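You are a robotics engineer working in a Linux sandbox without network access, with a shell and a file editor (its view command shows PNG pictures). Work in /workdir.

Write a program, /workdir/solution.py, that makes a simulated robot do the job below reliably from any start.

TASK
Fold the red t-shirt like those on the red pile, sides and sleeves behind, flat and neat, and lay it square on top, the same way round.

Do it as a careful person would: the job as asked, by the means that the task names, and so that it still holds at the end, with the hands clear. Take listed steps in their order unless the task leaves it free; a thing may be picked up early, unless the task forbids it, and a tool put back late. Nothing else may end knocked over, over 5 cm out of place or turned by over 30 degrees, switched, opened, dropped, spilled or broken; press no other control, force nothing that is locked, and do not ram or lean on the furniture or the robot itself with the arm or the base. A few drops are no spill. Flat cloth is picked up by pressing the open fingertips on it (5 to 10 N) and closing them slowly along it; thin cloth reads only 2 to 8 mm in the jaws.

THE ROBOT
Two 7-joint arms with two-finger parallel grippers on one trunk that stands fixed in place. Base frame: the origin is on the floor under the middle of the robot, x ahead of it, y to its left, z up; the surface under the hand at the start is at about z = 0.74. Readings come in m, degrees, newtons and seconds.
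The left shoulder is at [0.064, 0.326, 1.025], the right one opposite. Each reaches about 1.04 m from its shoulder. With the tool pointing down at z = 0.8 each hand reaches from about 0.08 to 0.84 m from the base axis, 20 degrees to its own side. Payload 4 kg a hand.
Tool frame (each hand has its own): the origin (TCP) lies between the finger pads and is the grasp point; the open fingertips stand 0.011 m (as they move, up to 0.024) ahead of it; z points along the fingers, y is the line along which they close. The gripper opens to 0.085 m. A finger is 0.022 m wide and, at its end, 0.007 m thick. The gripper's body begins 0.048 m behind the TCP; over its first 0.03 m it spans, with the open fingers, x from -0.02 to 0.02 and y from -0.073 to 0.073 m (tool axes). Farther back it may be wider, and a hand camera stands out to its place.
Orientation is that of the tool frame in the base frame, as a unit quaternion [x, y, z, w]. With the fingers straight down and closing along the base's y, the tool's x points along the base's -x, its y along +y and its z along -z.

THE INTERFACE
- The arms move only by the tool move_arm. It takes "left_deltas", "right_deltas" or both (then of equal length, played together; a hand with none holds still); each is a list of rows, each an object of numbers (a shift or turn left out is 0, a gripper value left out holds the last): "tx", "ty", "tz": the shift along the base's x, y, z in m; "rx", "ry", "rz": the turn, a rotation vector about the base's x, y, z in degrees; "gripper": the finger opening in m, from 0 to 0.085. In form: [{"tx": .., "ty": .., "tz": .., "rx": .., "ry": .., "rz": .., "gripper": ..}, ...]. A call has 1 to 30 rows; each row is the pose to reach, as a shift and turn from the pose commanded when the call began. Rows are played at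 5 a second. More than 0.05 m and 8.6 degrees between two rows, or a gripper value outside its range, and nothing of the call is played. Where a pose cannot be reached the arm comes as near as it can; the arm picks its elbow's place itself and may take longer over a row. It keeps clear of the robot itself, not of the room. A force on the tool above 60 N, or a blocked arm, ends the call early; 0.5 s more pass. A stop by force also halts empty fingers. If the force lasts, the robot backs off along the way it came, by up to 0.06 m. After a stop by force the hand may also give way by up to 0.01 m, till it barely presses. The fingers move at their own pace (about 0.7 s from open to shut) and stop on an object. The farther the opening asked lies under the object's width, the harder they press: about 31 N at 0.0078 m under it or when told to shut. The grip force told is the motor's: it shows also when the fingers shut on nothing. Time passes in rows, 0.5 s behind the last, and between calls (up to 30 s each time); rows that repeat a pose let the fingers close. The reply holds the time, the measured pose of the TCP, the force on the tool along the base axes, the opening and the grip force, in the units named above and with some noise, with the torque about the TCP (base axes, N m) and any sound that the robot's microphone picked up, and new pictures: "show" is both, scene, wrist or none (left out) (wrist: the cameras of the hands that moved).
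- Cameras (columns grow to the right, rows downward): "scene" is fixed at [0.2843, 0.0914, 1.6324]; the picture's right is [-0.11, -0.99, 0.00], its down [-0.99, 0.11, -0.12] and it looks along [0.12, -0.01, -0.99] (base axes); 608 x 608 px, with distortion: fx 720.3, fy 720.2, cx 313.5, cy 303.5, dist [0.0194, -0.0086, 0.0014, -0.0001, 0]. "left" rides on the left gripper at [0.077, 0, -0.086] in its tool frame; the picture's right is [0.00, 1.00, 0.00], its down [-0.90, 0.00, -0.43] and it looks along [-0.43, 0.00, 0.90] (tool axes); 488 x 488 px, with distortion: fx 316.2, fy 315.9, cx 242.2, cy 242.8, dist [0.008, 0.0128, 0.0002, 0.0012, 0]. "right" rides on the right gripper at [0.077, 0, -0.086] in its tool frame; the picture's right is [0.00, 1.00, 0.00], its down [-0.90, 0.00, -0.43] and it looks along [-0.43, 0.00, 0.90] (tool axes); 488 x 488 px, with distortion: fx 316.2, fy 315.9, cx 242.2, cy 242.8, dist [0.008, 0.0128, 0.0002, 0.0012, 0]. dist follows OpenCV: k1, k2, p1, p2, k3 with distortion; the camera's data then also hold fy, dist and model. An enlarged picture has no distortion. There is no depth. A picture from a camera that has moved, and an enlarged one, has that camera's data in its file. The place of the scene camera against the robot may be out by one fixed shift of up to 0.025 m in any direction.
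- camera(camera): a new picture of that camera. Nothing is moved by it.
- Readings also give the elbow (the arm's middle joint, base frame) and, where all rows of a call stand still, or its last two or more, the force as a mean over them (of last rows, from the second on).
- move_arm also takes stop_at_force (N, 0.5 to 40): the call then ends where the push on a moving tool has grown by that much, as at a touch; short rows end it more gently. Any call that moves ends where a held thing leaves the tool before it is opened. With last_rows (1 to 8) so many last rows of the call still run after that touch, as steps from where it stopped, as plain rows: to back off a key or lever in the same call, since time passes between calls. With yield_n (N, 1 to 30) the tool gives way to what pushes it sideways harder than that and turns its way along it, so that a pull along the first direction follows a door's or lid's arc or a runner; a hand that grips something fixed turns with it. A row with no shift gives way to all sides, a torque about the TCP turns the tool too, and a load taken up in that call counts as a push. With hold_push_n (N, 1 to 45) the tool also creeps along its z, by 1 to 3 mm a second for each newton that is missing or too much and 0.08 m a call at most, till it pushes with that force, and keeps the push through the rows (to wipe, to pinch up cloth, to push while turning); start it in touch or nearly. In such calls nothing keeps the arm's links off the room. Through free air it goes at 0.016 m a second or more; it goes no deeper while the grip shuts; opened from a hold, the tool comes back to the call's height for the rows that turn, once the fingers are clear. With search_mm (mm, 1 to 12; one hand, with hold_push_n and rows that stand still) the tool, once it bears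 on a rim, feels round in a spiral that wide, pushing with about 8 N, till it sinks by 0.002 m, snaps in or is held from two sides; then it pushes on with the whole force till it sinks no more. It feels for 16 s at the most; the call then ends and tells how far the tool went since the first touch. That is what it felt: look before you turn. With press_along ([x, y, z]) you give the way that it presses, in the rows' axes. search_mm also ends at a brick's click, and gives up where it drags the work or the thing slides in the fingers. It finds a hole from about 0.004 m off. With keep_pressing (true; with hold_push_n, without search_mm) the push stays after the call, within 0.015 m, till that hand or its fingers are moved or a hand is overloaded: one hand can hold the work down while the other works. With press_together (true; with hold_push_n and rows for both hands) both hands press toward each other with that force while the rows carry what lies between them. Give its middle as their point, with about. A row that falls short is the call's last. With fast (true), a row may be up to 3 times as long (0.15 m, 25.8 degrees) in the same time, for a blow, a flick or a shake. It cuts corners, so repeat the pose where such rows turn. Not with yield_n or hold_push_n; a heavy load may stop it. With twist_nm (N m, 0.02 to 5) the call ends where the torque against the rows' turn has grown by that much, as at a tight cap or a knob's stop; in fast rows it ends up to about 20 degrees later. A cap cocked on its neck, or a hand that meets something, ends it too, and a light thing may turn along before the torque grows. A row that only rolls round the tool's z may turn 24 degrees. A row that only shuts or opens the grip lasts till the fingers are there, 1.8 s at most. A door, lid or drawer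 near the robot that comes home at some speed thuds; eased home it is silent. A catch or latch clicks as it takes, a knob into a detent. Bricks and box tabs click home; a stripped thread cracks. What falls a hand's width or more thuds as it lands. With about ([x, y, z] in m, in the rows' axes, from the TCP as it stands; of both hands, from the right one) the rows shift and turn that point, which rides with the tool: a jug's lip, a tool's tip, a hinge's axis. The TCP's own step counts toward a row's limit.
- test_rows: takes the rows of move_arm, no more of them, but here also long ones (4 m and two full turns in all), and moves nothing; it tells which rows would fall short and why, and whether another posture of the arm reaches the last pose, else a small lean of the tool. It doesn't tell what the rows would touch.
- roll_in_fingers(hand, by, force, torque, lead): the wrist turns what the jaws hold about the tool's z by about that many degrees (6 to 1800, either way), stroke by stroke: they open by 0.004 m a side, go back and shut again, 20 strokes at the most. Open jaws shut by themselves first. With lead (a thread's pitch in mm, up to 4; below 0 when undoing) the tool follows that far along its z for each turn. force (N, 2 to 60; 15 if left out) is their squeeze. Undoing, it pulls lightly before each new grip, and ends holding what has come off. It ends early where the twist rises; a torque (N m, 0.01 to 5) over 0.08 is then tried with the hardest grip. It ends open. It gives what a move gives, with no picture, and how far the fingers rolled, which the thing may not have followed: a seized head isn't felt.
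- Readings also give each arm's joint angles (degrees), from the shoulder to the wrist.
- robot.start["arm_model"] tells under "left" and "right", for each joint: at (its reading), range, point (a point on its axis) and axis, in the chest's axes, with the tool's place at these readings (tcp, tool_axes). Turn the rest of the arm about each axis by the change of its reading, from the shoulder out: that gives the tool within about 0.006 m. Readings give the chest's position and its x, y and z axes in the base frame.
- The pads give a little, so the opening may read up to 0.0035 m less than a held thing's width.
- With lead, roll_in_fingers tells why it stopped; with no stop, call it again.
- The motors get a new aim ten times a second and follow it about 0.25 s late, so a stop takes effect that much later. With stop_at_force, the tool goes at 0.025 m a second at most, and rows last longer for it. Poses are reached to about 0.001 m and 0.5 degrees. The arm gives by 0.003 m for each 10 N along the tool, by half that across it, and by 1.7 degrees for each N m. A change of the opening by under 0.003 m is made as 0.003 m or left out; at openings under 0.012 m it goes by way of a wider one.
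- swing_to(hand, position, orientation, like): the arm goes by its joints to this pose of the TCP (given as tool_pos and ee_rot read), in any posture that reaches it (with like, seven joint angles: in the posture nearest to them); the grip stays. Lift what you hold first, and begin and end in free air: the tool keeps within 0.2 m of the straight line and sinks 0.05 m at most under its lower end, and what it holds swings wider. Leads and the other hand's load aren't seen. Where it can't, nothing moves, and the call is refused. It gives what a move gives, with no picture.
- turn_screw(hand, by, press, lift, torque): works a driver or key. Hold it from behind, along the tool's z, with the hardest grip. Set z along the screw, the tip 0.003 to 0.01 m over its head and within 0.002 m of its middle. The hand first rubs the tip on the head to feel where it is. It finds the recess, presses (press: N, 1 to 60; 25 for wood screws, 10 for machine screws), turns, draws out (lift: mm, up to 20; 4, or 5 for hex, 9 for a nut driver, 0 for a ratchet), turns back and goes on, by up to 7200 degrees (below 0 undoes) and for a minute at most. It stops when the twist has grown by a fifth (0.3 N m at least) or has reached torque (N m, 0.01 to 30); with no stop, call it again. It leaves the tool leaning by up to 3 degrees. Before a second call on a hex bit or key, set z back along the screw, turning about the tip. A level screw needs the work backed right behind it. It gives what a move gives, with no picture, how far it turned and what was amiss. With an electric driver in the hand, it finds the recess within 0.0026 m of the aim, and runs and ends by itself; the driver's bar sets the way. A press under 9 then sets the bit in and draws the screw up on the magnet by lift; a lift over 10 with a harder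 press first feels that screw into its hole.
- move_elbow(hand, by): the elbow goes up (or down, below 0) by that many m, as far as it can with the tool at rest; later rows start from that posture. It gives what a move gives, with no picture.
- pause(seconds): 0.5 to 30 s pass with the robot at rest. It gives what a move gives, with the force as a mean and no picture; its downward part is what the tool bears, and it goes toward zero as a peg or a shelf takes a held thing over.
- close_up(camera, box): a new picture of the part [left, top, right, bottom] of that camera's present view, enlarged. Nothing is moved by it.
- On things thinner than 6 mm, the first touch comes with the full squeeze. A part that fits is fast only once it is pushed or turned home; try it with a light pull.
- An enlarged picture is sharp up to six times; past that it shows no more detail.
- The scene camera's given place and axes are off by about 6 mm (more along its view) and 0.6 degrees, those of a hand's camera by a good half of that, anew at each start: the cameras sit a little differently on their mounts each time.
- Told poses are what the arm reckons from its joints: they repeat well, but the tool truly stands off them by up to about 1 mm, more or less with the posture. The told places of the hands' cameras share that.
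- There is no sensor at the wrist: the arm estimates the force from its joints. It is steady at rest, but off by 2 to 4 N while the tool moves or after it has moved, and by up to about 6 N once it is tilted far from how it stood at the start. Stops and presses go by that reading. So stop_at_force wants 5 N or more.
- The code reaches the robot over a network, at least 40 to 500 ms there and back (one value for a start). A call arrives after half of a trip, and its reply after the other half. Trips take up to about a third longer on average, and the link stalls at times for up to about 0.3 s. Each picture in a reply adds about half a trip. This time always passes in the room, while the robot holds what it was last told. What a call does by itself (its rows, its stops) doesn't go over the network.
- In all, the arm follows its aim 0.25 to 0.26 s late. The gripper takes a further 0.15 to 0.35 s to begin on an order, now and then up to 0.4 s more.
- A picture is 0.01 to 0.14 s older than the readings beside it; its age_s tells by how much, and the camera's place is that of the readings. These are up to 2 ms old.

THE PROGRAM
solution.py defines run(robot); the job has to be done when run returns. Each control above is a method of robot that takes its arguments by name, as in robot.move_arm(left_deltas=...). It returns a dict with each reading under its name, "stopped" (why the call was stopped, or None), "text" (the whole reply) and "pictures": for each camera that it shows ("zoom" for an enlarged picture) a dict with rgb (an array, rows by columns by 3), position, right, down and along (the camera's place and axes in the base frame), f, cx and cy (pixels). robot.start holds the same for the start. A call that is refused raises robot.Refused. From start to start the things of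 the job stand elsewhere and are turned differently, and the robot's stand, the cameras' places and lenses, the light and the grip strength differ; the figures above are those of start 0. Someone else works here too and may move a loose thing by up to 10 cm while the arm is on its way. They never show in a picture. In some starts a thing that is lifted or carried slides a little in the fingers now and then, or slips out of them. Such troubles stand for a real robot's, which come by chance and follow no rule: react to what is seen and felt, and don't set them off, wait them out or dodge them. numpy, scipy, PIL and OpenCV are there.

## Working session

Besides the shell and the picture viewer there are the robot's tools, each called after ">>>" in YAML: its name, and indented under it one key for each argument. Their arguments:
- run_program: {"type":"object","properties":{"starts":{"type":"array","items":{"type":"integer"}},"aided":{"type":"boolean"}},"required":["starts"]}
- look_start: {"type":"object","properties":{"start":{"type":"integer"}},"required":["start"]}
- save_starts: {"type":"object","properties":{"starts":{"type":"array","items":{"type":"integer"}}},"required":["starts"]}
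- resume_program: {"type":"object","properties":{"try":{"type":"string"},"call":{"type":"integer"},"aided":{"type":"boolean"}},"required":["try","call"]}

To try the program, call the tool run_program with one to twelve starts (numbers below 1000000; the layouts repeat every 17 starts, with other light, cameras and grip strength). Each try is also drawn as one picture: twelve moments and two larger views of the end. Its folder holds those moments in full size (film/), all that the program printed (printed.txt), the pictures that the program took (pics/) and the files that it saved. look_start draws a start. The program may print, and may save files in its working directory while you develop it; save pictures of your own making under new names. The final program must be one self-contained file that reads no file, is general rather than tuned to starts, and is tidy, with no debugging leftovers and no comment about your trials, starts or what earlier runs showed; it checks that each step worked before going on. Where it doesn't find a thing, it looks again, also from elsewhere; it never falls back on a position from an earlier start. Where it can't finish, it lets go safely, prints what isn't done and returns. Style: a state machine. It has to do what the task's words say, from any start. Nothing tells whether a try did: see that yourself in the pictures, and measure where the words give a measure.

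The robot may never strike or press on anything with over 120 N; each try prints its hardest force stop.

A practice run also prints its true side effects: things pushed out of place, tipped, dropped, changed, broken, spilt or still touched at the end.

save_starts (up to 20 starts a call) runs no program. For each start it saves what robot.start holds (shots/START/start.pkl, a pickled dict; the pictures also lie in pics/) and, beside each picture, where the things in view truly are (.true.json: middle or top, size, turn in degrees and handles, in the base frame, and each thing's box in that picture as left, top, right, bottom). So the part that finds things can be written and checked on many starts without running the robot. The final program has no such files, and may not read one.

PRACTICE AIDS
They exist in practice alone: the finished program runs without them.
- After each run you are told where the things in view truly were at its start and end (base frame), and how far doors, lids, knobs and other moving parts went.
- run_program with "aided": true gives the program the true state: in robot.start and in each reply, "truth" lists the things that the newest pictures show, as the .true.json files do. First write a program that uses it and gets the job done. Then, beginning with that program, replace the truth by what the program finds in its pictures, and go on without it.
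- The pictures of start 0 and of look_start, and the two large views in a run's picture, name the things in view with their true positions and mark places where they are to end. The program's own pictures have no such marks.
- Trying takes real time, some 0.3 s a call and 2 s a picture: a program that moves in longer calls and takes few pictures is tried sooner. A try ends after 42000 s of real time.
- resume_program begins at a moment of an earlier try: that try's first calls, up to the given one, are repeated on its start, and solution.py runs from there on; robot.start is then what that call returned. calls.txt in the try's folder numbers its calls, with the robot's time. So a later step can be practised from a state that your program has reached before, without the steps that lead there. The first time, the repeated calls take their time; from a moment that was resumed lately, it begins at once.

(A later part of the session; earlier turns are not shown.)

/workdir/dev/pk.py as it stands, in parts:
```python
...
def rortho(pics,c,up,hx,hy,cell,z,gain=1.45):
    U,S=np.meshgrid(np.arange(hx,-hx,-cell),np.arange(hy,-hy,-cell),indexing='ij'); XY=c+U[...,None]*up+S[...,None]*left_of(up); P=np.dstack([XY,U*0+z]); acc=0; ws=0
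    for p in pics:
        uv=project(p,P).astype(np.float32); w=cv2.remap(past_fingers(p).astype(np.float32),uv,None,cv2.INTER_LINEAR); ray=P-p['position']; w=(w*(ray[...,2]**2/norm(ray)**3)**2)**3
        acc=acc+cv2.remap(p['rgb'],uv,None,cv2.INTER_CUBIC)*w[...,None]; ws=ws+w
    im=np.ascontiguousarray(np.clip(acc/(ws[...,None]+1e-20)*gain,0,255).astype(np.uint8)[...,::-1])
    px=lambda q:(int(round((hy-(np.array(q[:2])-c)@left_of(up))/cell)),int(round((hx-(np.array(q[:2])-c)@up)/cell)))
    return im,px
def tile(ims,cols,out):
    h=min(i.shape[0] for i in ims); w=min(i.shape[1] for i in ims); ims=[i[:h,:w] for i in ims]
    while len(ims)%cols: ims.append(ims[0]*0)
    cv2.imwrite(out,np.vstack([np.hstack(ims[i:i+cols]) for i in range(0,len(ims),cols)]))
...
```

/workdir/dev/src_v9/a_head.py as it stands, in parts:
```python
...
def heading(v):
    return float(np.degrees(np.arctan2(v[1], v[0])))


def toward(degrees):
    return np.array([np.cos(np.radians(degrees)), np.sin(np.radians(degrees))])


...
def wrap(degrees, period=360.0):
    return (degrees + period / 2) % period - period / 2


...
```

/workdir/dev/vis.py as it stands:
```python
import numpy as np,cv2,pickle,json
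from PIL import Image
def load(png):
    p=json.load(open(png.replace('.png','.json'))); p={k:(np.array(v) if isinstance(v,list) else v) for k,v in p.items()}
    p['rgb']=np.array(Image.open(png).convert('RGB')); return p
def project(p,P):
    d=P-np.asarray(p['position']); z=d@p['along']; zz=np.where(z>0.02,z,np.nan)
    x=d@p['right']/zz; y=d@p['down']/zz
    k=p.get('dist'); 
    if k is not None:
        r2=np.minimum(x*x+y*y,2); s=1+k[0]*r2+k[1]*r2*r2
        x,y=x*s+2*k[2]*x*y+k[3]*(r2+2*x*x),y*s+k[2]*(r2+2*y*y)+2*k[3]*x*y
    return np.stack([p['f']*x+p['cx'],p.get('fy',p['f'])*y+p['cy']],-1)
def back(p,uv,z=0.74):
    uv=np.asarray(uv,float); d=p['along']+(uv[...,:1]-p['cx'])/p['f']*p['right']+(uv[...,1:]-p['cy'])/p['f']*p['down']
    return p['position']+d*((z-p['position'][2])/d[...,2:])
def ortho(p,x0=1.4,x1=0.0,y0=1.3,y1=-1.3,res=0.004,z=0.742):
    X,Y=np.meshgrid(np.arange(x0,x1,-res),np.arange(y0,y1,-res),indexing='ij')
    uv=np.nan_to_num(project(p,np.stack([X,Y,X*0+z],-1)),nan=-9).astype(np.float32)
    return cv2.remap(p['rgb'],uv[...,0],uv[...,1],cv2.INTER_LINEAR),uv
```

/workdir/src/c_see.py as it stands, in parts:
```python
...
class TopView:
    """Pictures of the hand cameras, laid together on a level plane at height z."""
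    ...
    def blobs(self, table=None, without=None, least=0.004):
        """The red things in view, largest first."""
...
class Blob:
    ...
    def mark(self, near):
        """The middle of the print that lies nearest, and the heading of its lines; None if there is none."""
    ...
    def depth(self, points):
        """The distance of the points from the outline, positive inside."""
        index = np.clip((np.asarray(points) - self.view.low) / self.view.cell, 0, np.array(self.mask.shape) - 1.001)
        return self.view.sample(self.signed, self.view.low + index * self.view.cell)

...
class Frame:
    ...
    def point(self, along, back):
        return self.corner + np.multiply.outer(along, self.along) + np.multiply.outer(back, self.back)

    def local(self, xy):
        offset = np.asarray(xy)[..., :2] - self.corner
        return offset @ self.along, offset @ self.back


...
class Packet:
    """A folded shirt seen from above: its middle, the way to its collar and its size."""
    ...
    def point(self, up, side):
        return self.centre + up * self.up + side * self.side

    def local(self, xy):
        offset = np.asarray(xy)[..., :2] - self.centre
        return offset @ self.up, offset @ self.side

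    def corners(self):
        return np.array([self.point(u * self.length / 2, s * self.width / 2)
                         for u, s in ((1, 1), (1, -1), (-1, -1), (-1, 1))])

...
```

>>> run_program:
  starts: [63,64,65,67,68,69,70,71,72,73,74,75]

```text
start 63: the program ran to its end; ended at 239 s after 73 calls; force stops 0; side effects: none; picture: runs/023_start63/film.png
truly, at the start (base frame, m): red t-shirt middle [0.391, -0.118, 0.781], its own corners (two of the hem, then the upper outer ends) [[0.248, -0.122, 0.742], [0.384, -0.1, 0.741], [0.336, -0.22, 0.743], [0.299, -0.067, 0.741]], the middle of its top edge [0.526, -0.08, 0.749], 13% lying open; folded red t-shirt middle [0.487, -0.45, 0.769], turned -80.0 degrees; folded red t-shirt middle [0.491, -0.449, 0.749], turned -83.0 degrees
truly, at the end (base frame, m): red t-shirt middle [0.486, -0.451, 0.79], its own corners (two of the hem, then the upper outer ends) [[0.598, -0.397, 0.781], [0.635, -0.462, 0.78], [0.531, -0.388, 0.78], [0.549, -0.478, 0.79]], the middle of its top edge [0.665, -0.414, 0.781], 30% lying open; folded red t-shirt middle [0.491, -0.443, 0.769], turned -77.0 degrees; folded red t-shirt middle [0.495, -0.438, 0.749], turned -80.0 degrees
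    0 s  survey
   21 s  make room
   21 s  take corner
   39 s  take opposite
   61 s  lay diagonal
   73 s  inspect
   95 s  lay by side
  108 s  inspect
  135 s  fold in half
  147 s  fetch pile
  164 s  take side line
  179 s  lay on pile
  196 s  check packet
  198 s  smooth
  228 s  check pile
  230 s  return pile
The shirt lies folded on the pile.

start 64: the program ran to its end; ended at 236 s after 73 calls; force stops 0; side effects: none; picture: runs/023_start64/film.png
truly, at the start (base frame, m): red t-shirt middle [0.424, -0.223, 0.781], its own corners (two of the hem, then the upper outer ends) [[0.28, -0.219, 0.742], [0.418, -0.205, 0.741], [0.362, -0.321, 0.743], [0.335, -0.166, 0.741]], the middle of its top edge [0.561, -0.193, 0.749], 13% lying open; folded red t-shirt middle [0.497, -0.558, 0.769], turned -96.0 degrees; folded red t-shirt middle [0.501, -0.572, 0.749], turned -98.0 degrees
truly, at the end (base frame, m): red t-shirt middle [0.493, -0.57, 0.79], its own corners (two of the hem, then the upper outer ends) [[0.64, -0.527, 0.781], [0.64, -0.645, 0.785], [0.577, -0.556, 0.78], [0.526, -0.603, 0.789]], the middle of its top edge [0.666, -0.58, 0.782], 29% lying open; folded red t-shirt middle [0.494, -0.553, 0.769], turned -94.0 degrees; folded red t-shirt middle [0.498, -0.557, 0.749], turned -97.0 degrees
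    0 s  survey
   21 s  make room
   21 s  take corner
   33 s  take opposite
   53 s  lay diagonal
   67 s  inspect
   88 s  lay by side
  100 s  inspect
  130 s  fold in half
  141 s  fetch pile
  157 s  take side line
  176 s  lay on pile
  191 s  check packet
  193 s  smooth
  224 s  check pile
  227 s  return pile
The shirt lies folded on the pile.

start 65: the program ran to its end; ended at 245 s after 72 calls; force stops 0; side effects: none; picture: runs/023_start65/film.png
truly, at the start (base frame, m): red t-shirt middle [0.59, -0.126, 0.781], its own corners (two of the hem, then the upper outer ends) [[0.447, -0.117, 0.742], [0.586, -0.108, 0.741], [0.526, -0.222, 0.743], [0.504, -0.066, 0.741]], the middle of its top edge [0.729, -0.101, 0.749], 13% lying open
truly, at the end (base frame, m): red t-shirt middle [0.573, -0.5, 0.79], its own corners (two of the hem, then the upper outer ends) [[0.688, -0.419, 0.78], [0.715, -0.481, 0.784], [0.621, -0.435, 0.78], [0.622, -0.532, 0.798]], the middle of its top edge [0.745, -0.434, 0.781], 29% lying open; folded red t-shirt middle [0.575, -0.487, 0.769], turned -69.0 degrees; folded red t-shirt middle [0.578, -0.49, 0.749], turned -71.0 degrees
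    0 s  survey
   22 s  make room
   22 s  take corner
   34 s  take opposite
   59 s  lay diagonal
   72 s  inspect
   90 s  lay by side
  104 s  inspect
  128 s  fold in half
  139 s  fetch pile
  157 s  take side line
  179 s  lay on pile
  197 s  check packet
  199 s  smooth
  230 s  check pile
  235 s  return pile
The shirt lies folded on the pile.

start 67: the program ran to its end; ended at 247 s after 71 calls; force stops 0; side effects: none; picture: runs/023_start67/film.png
truly, at the start (base frame, m): red t-shirt middle [0.575, 0.111, 0.781], its own corners (two of the hem, then the upper outer ends) [[0.437, 0.149, 0.742], [0.574, 0.13, 0.741], [0.492, 0.03, 0.743], [0.502, 0.187, 0.741]], the middle of its top edge [0.716, 0.107, 0.749], 13% lying open
truly, at the end (base frame, m): red t-shirt middle [0.655, -0.416, 0.79], its own corners (two of the hem, then the upper outer ends) [[0.773, -0.391, 0.788], [0.755, -0.485, 0.791], [0.746, -0.387, 0.78], [0.705, -0.463, 0.799]], the middle of its top edge [0.844, -0.425, 0.781], 30% lying open
    0 s  survey
   22 s  make room
   22 s  take corner
   34 s  take opposite
   61 s  lay diagonal
   75 s  inspect
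  102 s  lay by side
  115 s  inspect
  133 s  fold in half
  144 s  fetch pile
  163 s  take side line
  183 s  lay on pile
  200 s  check packet
  202 s  smooth
  234 s  check pile
  237 s  return pile
The shirt lies folded on the pile.

start 68: the program ran to its end; ended at 220 s after 71 calls; force stops 0; side effects: none; picture: runs/023_start68/film.png
truly, at the start (base frame, m): red t-shirt middle [0.426, 0.16, 0.781], its own corners (two of the hem, then the upper outer ends) [[0.292, 0.21, 0.742], [0.427, 0.179, 0.741], [0.337, 0.086, 0.743], [0.36, 0.242, 0.741]], the middle of its top edge [0.567, 0.145, 0.749], 13% lying open; folded red t-shirt middle [0.555, -0.382, 0.769], turned -91.0 degrees
truly, at the end (base frame, m): red t-shirt middle [0.549, -0.385, 0.79], its own corners (two of the hem, then the upper outer ends) [[0.693, -0.337, 0.781], [0.69, -0.438, 0.781], [0.617, -0.336, 0.78], [0.602, -0.427, 0.794]], the middle of its top edge [0.728, -0.384, 0.781], 29% lying open; folded red t-shirt middle [0.549, -0.376, 0.769], turned -89.0 degrees; folded red t-shirt middle [0.555, -0.382, 0.749], turned -92.0 degrees
    0 s  survey
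   22 s  make room
   22 s  take corner
   32 s  take opposite
   53 s  lay diagonal
   65 s  inspect
   88 s  lay by side
   98 s  inspect
  116 s  fold in half
  126 s  fetch pile
  142 s  take side line
  158 s  lay on pile
  174 s  check packet
  176 s  smooth
  207 s  check pile
  210 s  return pile
The shirt lies folded on the pile.

start 69: the program ran to its end; ended at 224 s after 74 calls; force stops 0; side effects: none; picture: runs/023_start69/film.png
truly, at the start (base frame, m): red t-shirt middle [0.609, 0.198, 0.781], its own corners (two of the hem, then the upper outer ends) [[0.485, 0.27, 0.742], [0.613, 0.217, 0.741], [0.508, 0.141, 0.743], [0.558, 0.29, 0.741]], the middle of its top edge [0.744, 0.159, 0.749], 13% lying open
truly, at the end (base frame, m): red t-shirt middle [0.693, -0.206, 0.79], its own corners (two of the hem, then the upper outer ends) [[0.831, -0.209, 0.781], [0.776, -0.279, 0.797], [0.779, -0.176, 0.78], [0.747, -0.257, 0.801]], the middle of its top edge [0.866, -0.282, 0.781], 30% lying open; folded red t-shirt middle [0.702, -0.213, 0.769], turned -110.0 degrees; folded red t-shirt middle [0.706, -0.215, 0.749], turned -114.0 degrees
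    0 s  survey
   21 s  make room
   32 s  take corner
   42 s  take opposite
   65 s  lay diagonal
   76 s  inspect
   93 s  lay by side
  104 s  inspect
  119 s  fold in half
  130 s  fetch pile
  147 s  take side line
  166 s  lay on pile
  181 s  check packet
  184 s  smooth
  212 s  check pile
  215 s  return pile
The shirt lies folded on the pile.

start 70: the program ran to its end; ended at 273 s after 80 calls; force stops 0; side effects: none; picture: runs/023_start70/film.png
truly, at the start (base frame, m): red t-shirt middle [0.509, -0.376, 0.781], its own corners (two of the hem, then the upper outer ends) [[0.381, -0.311, 0.742], [0.512, -0.357, 0.741], [0.412, -0.439, 0.743], [0.452, -0.287, 0.741]], the middle of its top edge [0.646, -0.407, 0.749], 13% lying open
truly, at the end (base frame, m): red t-shirt middle [0.588, -0.76, 0.789], its own corners (two of the hem, then the upper outer ends) [[0.703, -0.668, 0.781], [0.745, -0.746, 0.788], [0.631, -0.684, 0.78], [0.638, -0.778, 0.787]], the middle of its top edge [0.753, -0.706, 0.781], 29% lying open; folded red t-shirt middle [0.6, -0.756, 0.769], turned -70.0 degrees; folded red t-shirt middle [0.6, -0.75, 0.749], turned -73.0 degrees
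    0 s  survey
   23 s  make room
   23 s  take corner
   44 s  take opposite
   67 s  lay diagonal
   80 s  inspect
  102 s  lay by side
  116 s  inspect
  142 s  fold in half
  155 s  fetch pile
  180 s  take side line
  201 s  lay on pile
  217 s  check packet
  219 s  smooth
  250 s  check pile
  253 s  return pile
The shirt lies folded on the pile.

start 71: the program ran to its end; ended at 305 s after 86 calls; force stops 0; side effects: none; picture: runs/023_start71/film.png
truly, at the start (base frame, m): red t-shirt middle [0.41, 0.039, 0.781], its own corners (two of the hem, then the upper outer ends) [[0.268, 0.024, 0.742], [0.403, 0.056, 0.741], [0.363, -0.066, 0.743], [0.315, 0.083, 0.741]], the middle of its top edge [0.543, 0.087, 0.749], 13% lying open; folded red t-shirt middle [0.536, -0.39, 0.769], turned -96.0 degrees; folded red t-shirt middle [0.54, -0.403, 0.749], turned -99.0 degrees
truly, at the end (base frame, m): red t-shirt middle [0.51, -0.373, 0.791], its own corners (two of the hem, then the upper outer ends) [[0.568, -0.31, 0.793], [0.628, -0.401, 0.787], [0.567, -0.291, 0.78], [0.594, -0.369, 0.789]], the middle of its top edge [0.694, -0.435, 0.781], 28% lying open; folded red t-shirt middle [0.529, -0.378, 0.769], turned -94.0 degrees; folded red t-shirt middle [0.533, -0.389, 0.749], turned -96.0 degrees
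    0 s  survey
   22 s  make room
   22 s  take corner
   33 s  take opposite
   66 s  lay diagonal
   80 s  inspect
  104 s  lay by side
  117 s  inspect
  140 s  fold in half
  151 s  fetch pile
  167 s  take side line
         setback: the fingers pinched too little
  189 s  take side line
  210 s  lay on pile
  227 s  check packet
  229 s  take again
  242 s  lay on pile
  258 s  check packet
  260 s  smooth
  293 s  check pile
  296 s  return pile
The shirt lies folded on the pile.

start 72: the program ran to its end; ended at 290 s after 77 calls; force stops 0; side effects: none; picture: runs/023_start72/film.png
truly, at the start (base frame, m): red t-shirt middle [0.413, -0.352, 0.781], its own corners (two of the hem, then the upper outer ends) [[0.275, -0.313, 0.742], [0.412, -0.333, 0.741], [0.33, -0.433, 0.743], [0.34, -0.276, 0.741]], the middle of its top edge [0.554, -0.356, 0.749], 13% lying open; folded red t-shirt middle [0.49, -0.733, 0.769], turned -97.0 degrees; folded red t-shirt middle [0.494, -0.744, 0.749], turned -100.0 degrees
truly, at the end (base frame, m): red t-shirt middle [0.482, -0.722, 0.79], its own corners (two of the hem, then the upper outer ends) [[0.62, -0.681, 0.781], [0.618, -0.767, 0.788], [0.565, -0.693, 0.78], [0.522, -0.755, 0.786]], the middle of its top edge [0.662, -0.734, 0.781], 30% lying open; folded red t-shirt middle [0.486, -0.72, 0.769], turned -96.0 degrees; folded red t-shirt middle [0.491, -0.722, 0.749], turned -98.0 degrees
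    0 s  survey
   24 s  make room
   24 s  take corner
   38 s  take opposite
   62 s  lay diagonal
   76 s  inspect
  101 s  lay by side
  114 s  inspect
  138 s  fold in half
  151 s  fetch pile
  180 s  take side line
  203 s  lay on pile
  220 s  check packet
  222 s  smooth
  258 s  check pile
  269 s  return pile
The shirt lies folded on the pile.

start 73: the program ran to its end; ended at 244 s after 68 calls; force stops 0; side effects: none; picture: runs/023_start73/film.png
truly, at the start (base frame, m): red t-shirt middle [0.486, 0.143, 0.781], its own corners (two of the hem, then the upper outer ends) [[0.352, 0.193, 0.742], [0.487, 0.162, 0.741], [0.397, 0.07, 0.743], [0.421, 0.225, 0.741]], the middle of its top edge [0.626, 0.127, 0.749], 13% lying open; folded red t-shirt middle [0.488, -0.279, 0.769], turned -97.0 degrees; folded red t-shirt middle [0.491, -0.291, 0.749], turned -100.0 degrees
truly, at the end (base frame, m): red t-shirt middle [0.473, -0.276, 0.79], its own corners (two of the hem, then the upper outer ends) [[0.621, -0.248, 0.781], [0.607, -0.313, 0.78], [0.546, -0.223, 0.78], [0.519, -0.312, 0.8]], the middle of its top edge [0.651, -0.314, 0.781], 28% lying open; folded red t-shirt middle [0.488, -0.279, 0.769], turned -97.0 degrees; folded red t-shirt middle [0.491, -0.291, 0.749], turned -100.0 degrees
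    0 s  survey
   21 s  make room
   21 s  take corner
   32 s  take opposite
   60 s  lay diagonal
   73 s  inspect
  101 s  lay by side
  114 s  inspect
  132 s  fold in half
  144 s  fetch pile
  153 s  take side line
  176 s  lay on pile
  193 s  check packet
  196 s  smooth
  233 s  check pile
  244 s  return pile
The shirt lies folded on the pile.

start 74: the program ran to its end; ended at 236 s after 75 calls; force stops 0; side effects: none; picture: runs/023_start74/film.png
truly, at the start (base frame, m): red t-shirt middle [0.549, 0.065, 0.781], its own corners (two of the hem, then the upper outer ends) [[0.42, 0.127, 0.742], [0.552, 0.084, 0.741], [0.453, 0.0, 0.743], [0.491, 0.153, 0.741]], the middle of its top edge [0.687, 0.037, 0.749], 13% lying open; folded red t-shirt middle [0.657, -0.333, 0.769], turned -110.0 degrees; folded red t-shirt middle [0.656, -0.332, 0.749], turned -112.0 degrees
truly, at the end (base frame, m): red t-shirt middle [0.654, -0.319, 0.79], its own corners (two of the hem, then the upper outer ends) [[0.79, -0.306, 0.781], [0.759, -0.388, 0.791], [0.754, -0.308, 0.78], [0.677, -0.348, 0.798]], the middle of its top edge [0.823, -0.38, 0.781], 29% lying open; folded red t-shirt middle [0.655, -0.32, 0.769], turned -110.0 degrees; folded red t-shirt middle [0.654, -0.318, 0.749], turned -112.0 degrees
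    0 s  survey
   20 s  make room
   20 s  take corner
   38 s  take opposite
   67 s  lay diagonal
   79 s  inspect
  101 s  lay by side
  112 s  inspect
  130 s  fold in half
  142 s  fetch pile
  158 s  take side line
  176 s  lay on pile
  193 s  check packet
  195 s  smooth
  224 s  check pile
  226 s  return pile
The shirt lies folded on the pile.

start 75: the program ran to its end; ended at 685 s after 205 calls; force stops 0; side effects: none; picture: runs/023_start75/film.png
truly, at the start (base frame, m): red t-shirt middle [0.56, 0.465, 0.781], its own corners (two of the hem, then the upper outer ends) [[0.44, 0.544, 0.742], [0.565, 0.483, 0.741], [0.456, 0.414, 0.743], [0.514, 0.56, 0.741]], the middle of its top edge [0.693, 0.419, 0.749], 13% lying open; folded red t-shirt middle [0.525, -0.012, 0.769], turned -68.0 degrees; folded red t-shirt middle [0.529, -0.024, 0.749], turned -71.0 degrees
truly, at the end (base frame, m): red t-shirt middle [0.393, 0.398, 0.786], its own corners (two of the hem, then the upper outer ends) [[0.367, 0.373, 0.741], [0.4, 0.654, 0.748], [0.452, 0.402, 0.743], [0.422, 0.324, 0.822]], the middle of its top edge [0.466, 0.383, 0.786], 17% lying open; folded red t-shirt middle [0.513, -0.018, 0.769], turned -67.0 degrees; folded red t-shirt middle [0.517, -0.028, 0.749], turned -68.0 degrees
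    0 s  survey
   24 s  make room
   36 s  take corner
   47 s  take opposite
   71 s  lay diagonal
   83 s  inspect
  115 s  lay by side
  127 s  inspect
  151 s  fold in half
  162 s  fetch pile
  170 s  take side line
  191 s  lay on pile
  207 s  check packet
  208 s  smooth
  240 s  check pile
  243 s  take off
         setback: the shirt is not folded neatly: it sticks out over the pile
  251 s  recover
  254 s  take opposite
         setback: a hand fell short
  258 s  recover
  261 s  take opposite
         setback: a hand fell short
  262 s  recover
  280 s  take corner
  291 s  take opposite
         setback: no cloth in view
  306 s  recover
  313 s  take opposite
         setback: no cloth in view
  328 s  recover
  334 s  take opposite
         setback: a hand fell short
  339 s  recover
  366 s  take corner
         setback: the fingers pinched too little
  388 s  take corner
  397 s  take opposite
         setback: no cloth in view
  411 s  recover
  418 s  take opposite
         setback: no cloth in view
  432 s  recover
  438 s  take opposite
         setback: a hand fell short
  444 s  recover
  470 s  take corner
  485 s  take opposite
  510 s  lay diagonal
  524 s  inspect
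  531 s  take corner
  548 s  take opposite
  571 s  lay diagonal
  585 s  inspect
  590 s  take corner
  617 s  take opposite
  648 s  take opposite
         setback: a hand fell short
  652 s  recover
         setback: it found no way there; nothing moved
  654 s  recover
         setback: it found no way there; nothing moved
  656 s  recover
         setback: it found no way there; nothing moved
  658 s  recover
         setback: it found no way there; nothing moved
  660 s  recover
         setback: it found no way there; nothing moved
  663 s  recover
         setback: it found no way there; nothing moved
  665 s  recover
         setback: it found no way there; nothing moved
Not done: it found no way there; nothing moved.
```

```bash
cd /workdir; cp solution.py dev/solution_023.py; mkdir -p dev/src_v10; cp src/* dev/src_v10/; ls runs/023_start63 runs/023_start63/pics runs/023_start63/film; head -5 runs/023_start63/calls.txt; cat dev/pk4.py; cat dev/ortho.py
```

```text
runs/023_start63:
calls.txt
film
film.png
pics
printed.txt
solution.py

runs/023_start63/film:
00_0s.png
01_21s.png
02_37s.png
03_58s.png
04_71s.png
05_95s.png
06_106s.png
07_135s.png
08_155s.png
09_184s.png
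10_204s.png
11_239s.png

runs/023_start63/pics:
000_left.json
000_left.png
000_right.json
000_right.png
000_scene.json
000_scene.png
005_left.json
005_left.png
005_right.json
005_right.png
006_left.json
006_left.png
006_right.json
006_right.png
007_left.json
007_left.png
007_right.json
007_right.png
009_left.json
009_left.png
009_right.json
009_right.png
020_right.json
020_right.png
022_right.json
022_right.png
033_left.json
033_left.png
033_right.json
033_right.png
035_left.json
035_left.png
035_right.json
035_right.png
048_left.json
048_left.png
048_right.json
048_right.png
049_left.json
049_left.png
049_right.json
049_right.png
061_left.json
061_left.png
061_right.json
061_right.png
062_left.json
062_left.png
062_right.json
062_right.png
063_left.json
063_left.png
063_right.json
063_right.png
066_left.json
066_left.png
066_right.json
066_right.png
068_left.json
068_left.png
068_right.json
068_right.png
069_left.json
069_left.png
069_right.json
069_right.png
081_right.json
081_right.png
097_left.json
097_left.png
097_right.json
097_right.png
100_left.json
100_left.png
100_right.json
100_right.png
1 7.5 s swing_to
2 15.3 s swing_to
3 16.1 s move_arm
4 18.2 s move_arm
5 20.6 s move_arm
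"""usage: pk4.py out.png cols state run_k ... : the look that follows each such state, in the pile's frame"""
import sys; sys.path.insert(0,'/workdir/dev')
from hm import *
def lays(a,state):
    run='/workdir/runs/'+a.replace('_','_start'); out=[]
    looks=sorted(glob.glob(f'{run}/look_*.pkl'))
    for f in sorted(glob.glob(f'{run}/state_*_{state}.pkl')):
        d,_,s,n=pickle.load(open(f,'rb')); p=d['pile'][2]; pile=Packet(p['centre'],p['up'],p['width'],p['length'])
        l=[x for x in looks if int(x[-7:-4])>n]
        if l: out.append((n,pile,pickle.load(open(l[0],'rb'))[0]))
    return out
if __name__=='__main__':
    ims=[]; cell=float(os.environ.get('CELL',0.0012)); cols=int(sys.argv[2])
    for a in sys.argv[4:]:
      for st in sys.argv[3].split(','):
        for n,pile,pics in lays(a,st):
            im,px=rortho(pics[:1],pile.centre,pile.up,0.24,0.2,cell,0.792)
            cv2.polylines(im,[np.array([px(q) for q in pile.corners()])],True,(255,255,0),1)
            true=Packet(pile.centre,pile.up,0.286+0.03,0.372+0.03)
            cv2.polylines(im,[np.array([px(q) for q in true.corners()])],True,(0,255,0),1)
            cv2.putText(im,f'{a} {st} {n}',(4,14),0,.5,(0,0,0),3); cv2.putText(im,f'{a} {st} {n}',(4,14),0,.5,(255,255,255),1); ims.append(im)
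    while len(ims)%cols: ims.append(ims[0]*0)
    tile(ims,cols,sys.argv[1])
import sys,pickle,glob,numpy as np,cv2
exec(open('/workdir/src/a_head.py').read()+open('/workdir/src/c_see.py').read())
sys.path.insert(0,'/workdir/dev')
from vis import load
def ortho(pics,c,half,cell,z,gain=1.6):
    hx,hy=(half,half) if np.isscalar(half) else half
    X,Y=np.meshgrid(np.arange(c[0]+hx,c[0]-hx,-cell),np.arange(c[1]+hy,c[1]-hy,-cell),indexing='ij'); P=np.dstack([X,Y,X*0+z]); acc=0; ws=0
    for p in pics:
        uv=project(p,P).astype(np.float32); w=cv2.remap(past_fingers(p).astype(np.float32),uv,None,cv2.INTER_LINEAR); ray=P-p['position']; w=(w*(ray[...,2]**2/norm(ray)**3)**2)**3
        acc=acc+cv2.remap(p['rgb'],uv,None,cv2.INTER_CUBIC)*w[...,None]; ws=ws+w
    im=np.ascontiguousarray(np.clip(acc/(ws[...,None]+1e-20)*gain,0,255).astype(np.uint8)[...,::-1])
    px=lambda q:(int(round((c[1]+hy-q[1])/cell)),int(round((c[0]+hx-q[0])/cell)))
    return im,px
def truth_at(run,n):
    out={}
    for k,t in pickle.load(open(f'{run}/truth.pkl','rb')):
        if k<=n:
            for x in t: out.setdefault(x['name'],{})[x['centre'][2]>0.76 if 'fold' in x['name'] else 0]=x
    return out
def mark(im,px,t):
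    for nm,q in zip('H0 H1 S0 S1 N'.split(),t['own_corners']+[t['neck']]):
        cv2.circle(im,px(q),3,(0,255,0),-1); cv2.putText(im,nm,px(q),0,0.45,(255,255,0),1)
```

View /workdir/runs/023_start75/film.png

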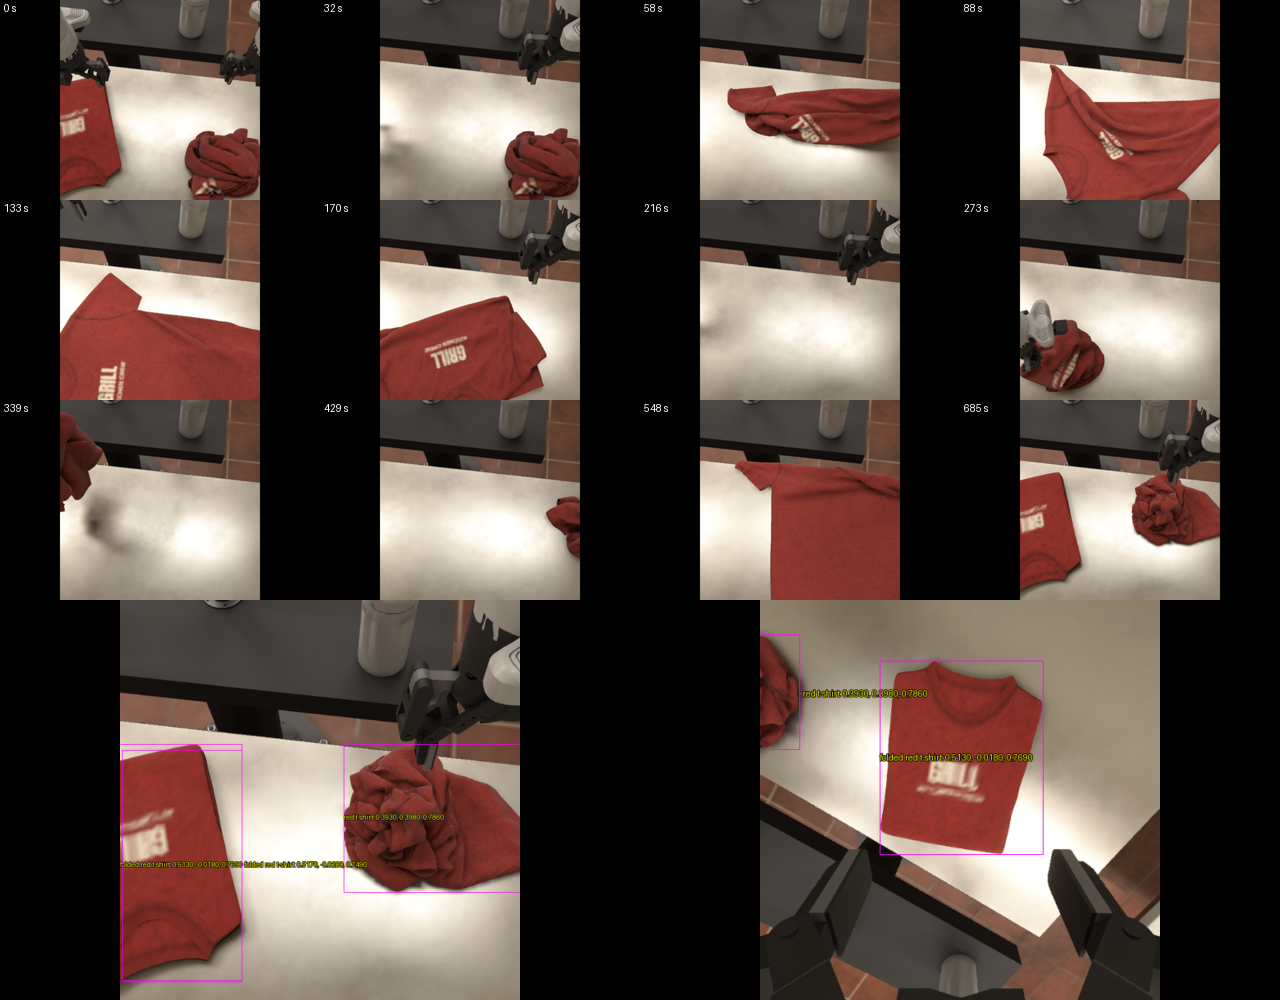

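```bash
cd /workdir; cat > dev/fin.py <<'E'
"""last picture of each try in the true pile's frame: true outline (cyan), +2.5 cm (green)"""
import sys,glob,os; sys.path.insert(0,'/workdir/dev')
from hm import *
from vis import load
P={63:(0.491,-0.443,-77),64:(0.494,-0.553,-94),65:(0.575,-0.487,-69),67:None,68:(0.549,-0.376,-89),69:(0.702,-0.213,-110),70:(0.6,-0.756,-70),71:(0.529,-0.378,-94),72:(0.486,-0.72,-96),73:(0.488,-0.279,-97),74:(0.655,-0.32,-110)}
P[67]=(0.67,-0.423,-93)
ims=[]
for k in map(int,sys.argv[3:]):
    f=sorted(glob.glob(f'/workdir/runs/023_start{k}/pics/*_right.png'))[-1]; p=load(f)
    x,y,a=P[k]; pile=Packet((x,y),toward(a+90),0.286,0.372)
    im,px=rortho([p],pile.centre,pile.up,0.25,0.2,0.001,0.792)
    cv2.polylines(im,[np.array([px(q) for q in pile.corners()])],True,(255,255,0),1)
    cv2.polylines(im,[np.array([px(q) for q in Packet(pile.centre,pile.up,0.336,0.422).corners()])],True,(0,255,0),1)
    v=TopView([p],0.792,pile.centre-0.35,pile.centre+0.35,0.002); b=[b for b in v.blobs() if b.depth(pile.centre)>0.03][0]
    u,s=pile.local(b.outline); m=b.mark(pile.point(-0.02,0))
    print(k,os.path.basename(f),'beyond true outline: collar %.3f fold %.3f left %.3f right %.3f'%(u.max()-.186,-u.min()-.186,s.max()-.143,-s.min()-.143),'print',np.round(pile.local(m[0]),3),'slant %.1f'%wrap(m[1]-heading(pile.side),180))
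    cv2.putText(im,str(k),(4,18),0,.6,(0,0,0),3); cv2.putText(im,str(k),(4,18),0,.6,(255,255,255),1); ims.append(im)
cols=int(sys.argv[2])
while len(ims)%cols: ims.append(ims[0]*0)
tile(ims,cols,sys.argv[1])
E
OMP_NUM_THREADS=1 python3 dev/fin.py /workdir/f1.png 3 63 64 65 67 68 69; OMP_NUM_THREADS=1 python3 dev/fin.py /workdir/f2.png 3 70 71 72 73 74
```

```text
63 100_right.png beyond true outline: collar 0.003 fold -0.006 left -0.002 right 0.004 print [-0.019 -0.005] slant 0.1
64 102_right.png beyond true outline: collar 0.000 fold -0.016 left -0.009 right 0.023 print [-0.023 -0.004] slant 3.4
65 100_right.png beyond true outline: collar 0.008 fold -0.012 left -0.010 right 0.014 print [-0.025 -0.01 ] slant -1.5
67 098_right.png beyond true outline: collar 0.005 fold -0.001 left 0.014 right -0.012 print [-0.019  0.017] slant 1.8
68 098_right.png beyond true outline: collar 0.011 fold -0.017 left -0.007 right 0.015 print [-0.019 -0.009] slant 2.4
69 100_right.png beyond true outline: collar 0.007 fold 0.001 left 0.012 right -0.006 print [-0.021  0.001] slant -3.0
70 108_right.png beyond true outline: collar -0.000 fold -0.008 left 0.008 right -0.001 print [-0.027 -0.004] slant 1.3
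71 117_right.png beyond true outline: collar -0.006 fold -0.001 left 0.009 right -0.007 print [-0.027 -0.019] slant -2.2
72 107_right.png beyond true outline: collar 0.012 fold -0.020 left 0.017 right -0.002 print [-0.019  0.005] slant 0.4
73 095_right.png beyond true outline: collar -0.002 fold -0.005 left 0.008 right -0.004 print [-0.035 -0.006] slant -1.7
74 100_right.png beyond true outline: collar 0.013 fold -0.015 left 0.012 right -0.004 print [-0.012  0.004] slant 2.7
```

View /workdir/f1.png

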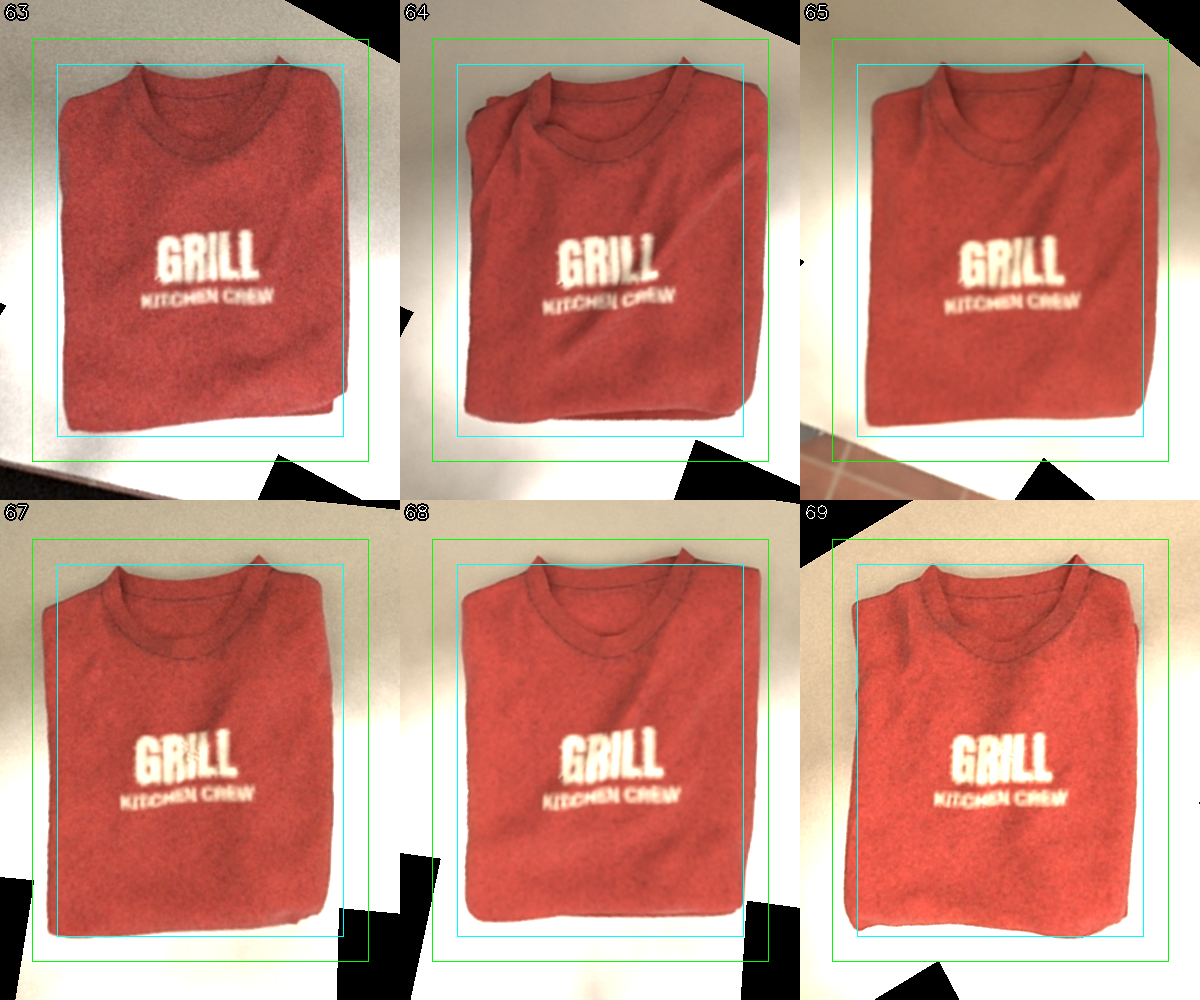

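View /workdir/f2.png

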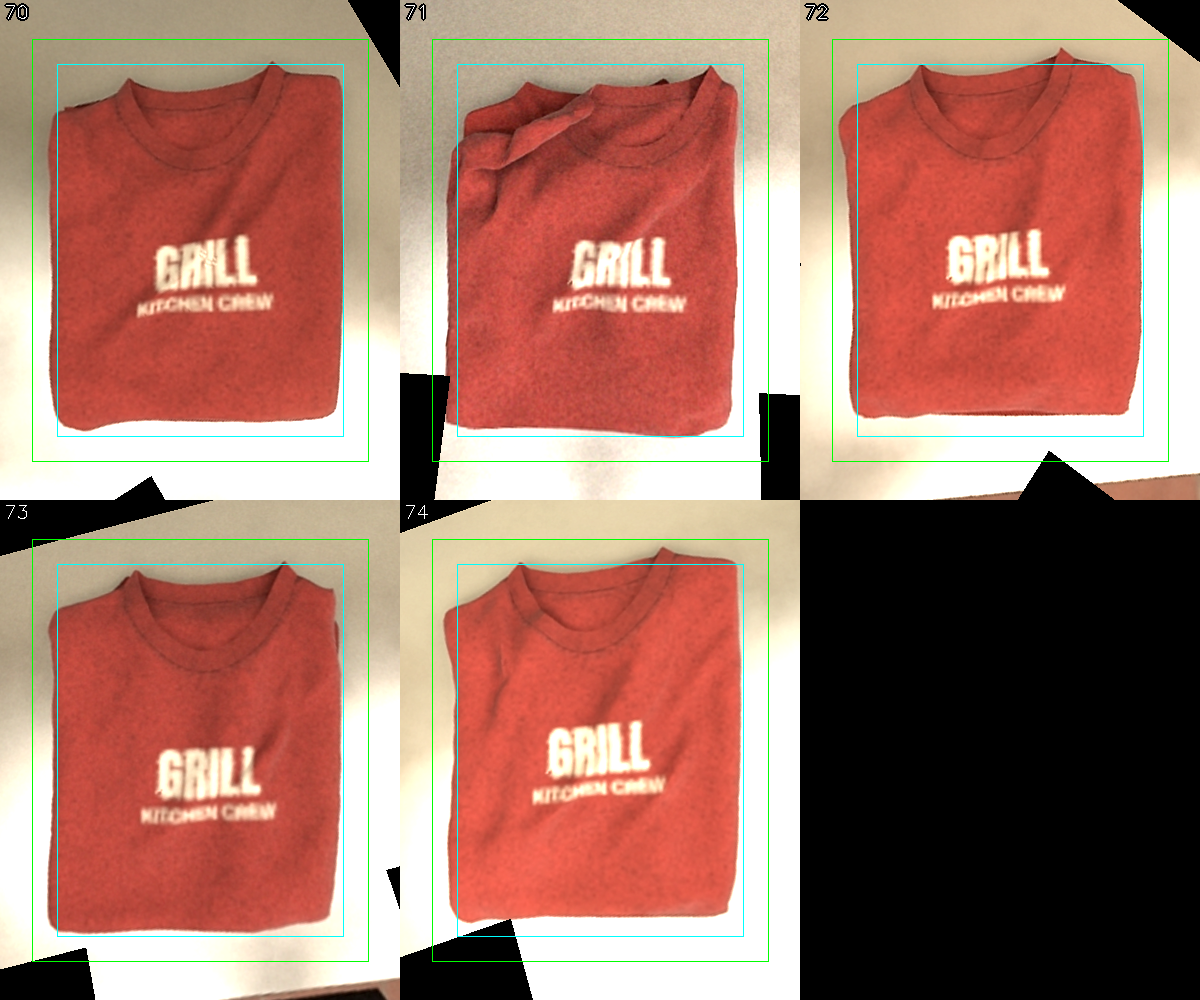

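```bash
cd /workdir; grep -rIl "19:04" runs/*/printed.txt runs/*/calls.txt start0 2>/dev/null | head -3; ls runs/023_start75/pics/*.png | xargs -n1 basename | sed 's/.png//' | tr '\n' ' ' | cut -c1-900; echo; ls runs/023_start71/pics/*.png | xargs -n1 basename | sed 's/.png//' | tr '\n' ' '; echo; cat runs/023_start75/pics/005_left.json | tr -d ' \n' | cut -c1-600; echo; sed -n 44,100p runs/023_start75/calls.txt | tr '\n' ';'; sed -n 1,25p dev/hm.py
```

```text
000_left 000_right 000_scene 005_left 005_right 006_left 006_right 007_left 009_left 009_right 013_left 013_right 014_left 014_right 024_right 025_right 035_left 035_right 037_left 037_right 049_left 049_right 050_left 050_right 062_left 062_right 063_left 063_right 064_left 064_right 066_left 066_right 067_left 067_right 079_right 095_left 095_right 114_left 114_right 115_left 115_right 116_left 116_right 124_right 130_right 142_left 142_right 143_left 143_right 144_left 144_right 150_left 150_right 157_right 163_right 174_left 174_right 175_left 175_right 176_left 176_right 183_right 184_right 193_left 193_right 194_left 194_right 195_left 195_right 202_right 203_right 212_left 212_right 213_left 213_right 214_left 214_right 221_right 222_right 248_left 248_right 

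000_left 000_right 000_scene 005_left 005_right 006_left 006_right 007_left 007_right 009_left 009_right 019_right 020_right 032_left 032_right 033_left 033_right 047_left 047_right 048_left 048_right 059_left 059_right 060_left 060_right 062_left 062_right 064_left 064_right 066_left 066_right 067_left 067_right 075_left 075_right 076_left 076_right 088_right 098_right 115_left 115_right 117_left 117_right 
{"position":[0.4349,0.3577,1.4024],"right":[0.0019,-0.9997,-0.0231],"down":[-0.9786,-0.0067,0.2058],"along":[-0.2059,0.0223,-0.9783],"f":316.2,"cx":242.2,"cy":242.8,"fy":315.9,"dist":[0.008,0.0128,0.0002,0.0012,0],"model":"radial","age_s":0.049}

44 167.4 s move_arm;45 170.2 s move_arm;46 172.4 s move_arm;47 174.8 s move_arm;48 178.1 s move_arm;49 180.1 s move_arm;50 181.8 s move_arm;51 190.9 s move_arm;52 196.1 s move_arm;53 200.7 s move_arm;54 204.6 s move_arm;55 206.7 s move_arm;56 208.5 s move_arm;57 210.7 s move_arm;58 214.1 s move_arm;59 216.4 s move_arm;60 219.2 s move_arm;61 221.1 s move_arm;62 223.7 s move_arm;63 225.6 s move_arm;64 228.2 s move_arm;65 230.6 s move_arm;66 233.2 s move_arm;67 236.2 s move_arm;68 238.8 s move_arm;69 239.8 s move_arm;70 242.6 s move_arm;71 245.0 s move_arm;72 247.4 s move_arm;73 250.7 s move_arm;74 252.7 s move_arm;75 254.1 s swing_to;76 257.9 s move_arm;77 260.0 s move_arm;78 260.9 s swing_to;79 262.1 s move_arm;80 264.1 s move_arm;81 265.1 s swing_to;82 269.3 s move_arm;83 271.4 s move_arm;84 273.0 s swing_to;85 277.2 s swing_to;86 278.9 s move_arm;87 280.5 s move_arm;88 282.6 s move_arm;89 285.2 s move_arm;90 287.3 s move_arm;91 290.8 s move_arm;92 297.1 s move_arm;93 302.6 s move_arm;94 305.9 s move_arm;95 308.8 s move_arm;96 313.2 s swing_to;97 319.5 s move_arm;98 325.1 s move_arm;99 327.8 s move_arm;100 330.0 s move_arm;import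 sys; sys.path.insert(0,'/workdir/dev')
from pk import *
def pics_after(run,n0,n1,names=('right',)):
    """program's pictures between the wrapper's call numbers"""
    import json
    out=[]
    for f in sorted(glob.glob(f'{run}/pics/*.png')):
        out.append(f)
    return out
def heightmap(pics,c,up,hx,hy,cell=0.0015,zs=np.arange(0.74,0.86,0.002),win=7):
    U,S=np.meshgrid(np.arange(hx,-hx,-cell),np.arange(hy,-hy,-cell),indexing='ij'); XY=c+U[...,None]*up+S[...,None]*left_of(up)
    gs=[]
    for p in pics:
        g=np.log(p['rgb'].astype(np.float32).mean(2)+5); gs.append((g,past_fingers(p).astype(np.float32)))
    best=[]
    for z in zs:
        P=np.dstack([XY,U*0+z]); W=[]
        for p,(g,w) in zip(pics,gs):
            uv=project(p,P).astype(np.float32); a=cv2.remap(g,uv,None,cv2.INTER_LINEAR); v=cv2.remap(w,uv,None,cv2.INTER_LINEAR)>0.1
            a=cv2.GaussianBlur(a,(0,0),0.8)-cv2.GaussianBlur(a,(0,0),3); a=a/np.sqrt(cv2.GaussianBlur(a*a,(0,0),2.5)+1e-5); W.append((a,v))
        num=0; den=0
        for i in range(len(W)):
            for j in range(i):
                v=(W[i][1]&W[j][1]).astype(np.float32); num=num+cv2.GaussianBlur(W[i][0]*W[j][0]*v,(0,0),win); den=den+cv2.GaussianBlur(v,(0,0),win)
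        best.append(num/(den+0.2))
```

```bash
cd /workdir; cat > dev/mo.py <<'E'
"""mo.py out cols size run_k:name ... raw pictures"""
import sys,cv2,numpy as np
ims=[]; s=int(sys.argv[3])
for a in sys.argv[4:]:
    r,n=a.split(':'); im=cv2.imread(f"/workdir/runs/{r.replace('_','_start')}/pics/{n}.png"); im=cv2.resize(np.clip(im*1.3,0,255).astype(np.uint8),(s,s),interpolation=cv2.INTER_AREA)
    cv2.putText(im,a,(4,14),0,.45,(0,0,0),3); cv2.putText(im,a,(4,14),0,.45,(255,255,255),1); ims.append(im)
c=int(sys.argv[2])
while len(ims)%c: ims.append(ims[0]*0)
cv2.imwrite(sys.argv[1],np.vstack([np.hstack(ims[i:i+c]) for i in range(0,len(ims),c)]))
E
cat > dev/oo.py <<'E'
"""oo.py out cols cell hx hy run_k:x,y,heading,z:name+name ... ortho views"""
import sys,glob,os; sys.path.insert(0,'/workdir/dev')
from hm import *
from vis import load
ims=[]; cell,hx,hy=map(float,sys.argv[3:6])
for a in sys.argv[6:]:
    r,g,n=a.split(':'); x,y,h,z=map(float,g.split(','))
    pics=[load(f) for m in n.split('+') for f in glob.glob(f"/workdir/runs/{r.replace('_','_start')}/pics/{m}*.png")]
    im,px=rortho(pics,np.array([x,y]),toward(h),hx,hy,cell,z)
    if z>0.78: cv2.polylines(im,[np.array([px(q) for q in Packet((x,y),toward(h),0.286,0.372).corners()])],True,(255,255,0),1)
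    cv2.putText(im,r+' '+n,(4,14),0,.45,(0,0,0),3); cv2.putText(im,r+' '+n,(4,14),0,.45,(255,255,255),1); ims.append(im)
c=int(sys.argv[2])
while len(ims)%c: ims.append(ims[0]*0)
tile(ims,c,sys.argv[1])
E
OMP_NUM_THREADS=1 python3 dev/oo.py o.png 4 0.002 0.3 0.3 023_75:0.53,0.22,25,0.746:066+067 023_75:0.53,-0.28,22,0.792:079 023_75:0.53,-0.28,22,0.792:095 023_75:0.62,0.33,-85,0.743:049+050 023_71:0.55,0.1,15,0.746:066+067 023_71:0.55,0.1,15,0.746:075+076 023_71:0.525,-0.345,-4,0.792:088 023_71:0.525,-0.345,-4,0.792:098
```

```text
(no output)
```

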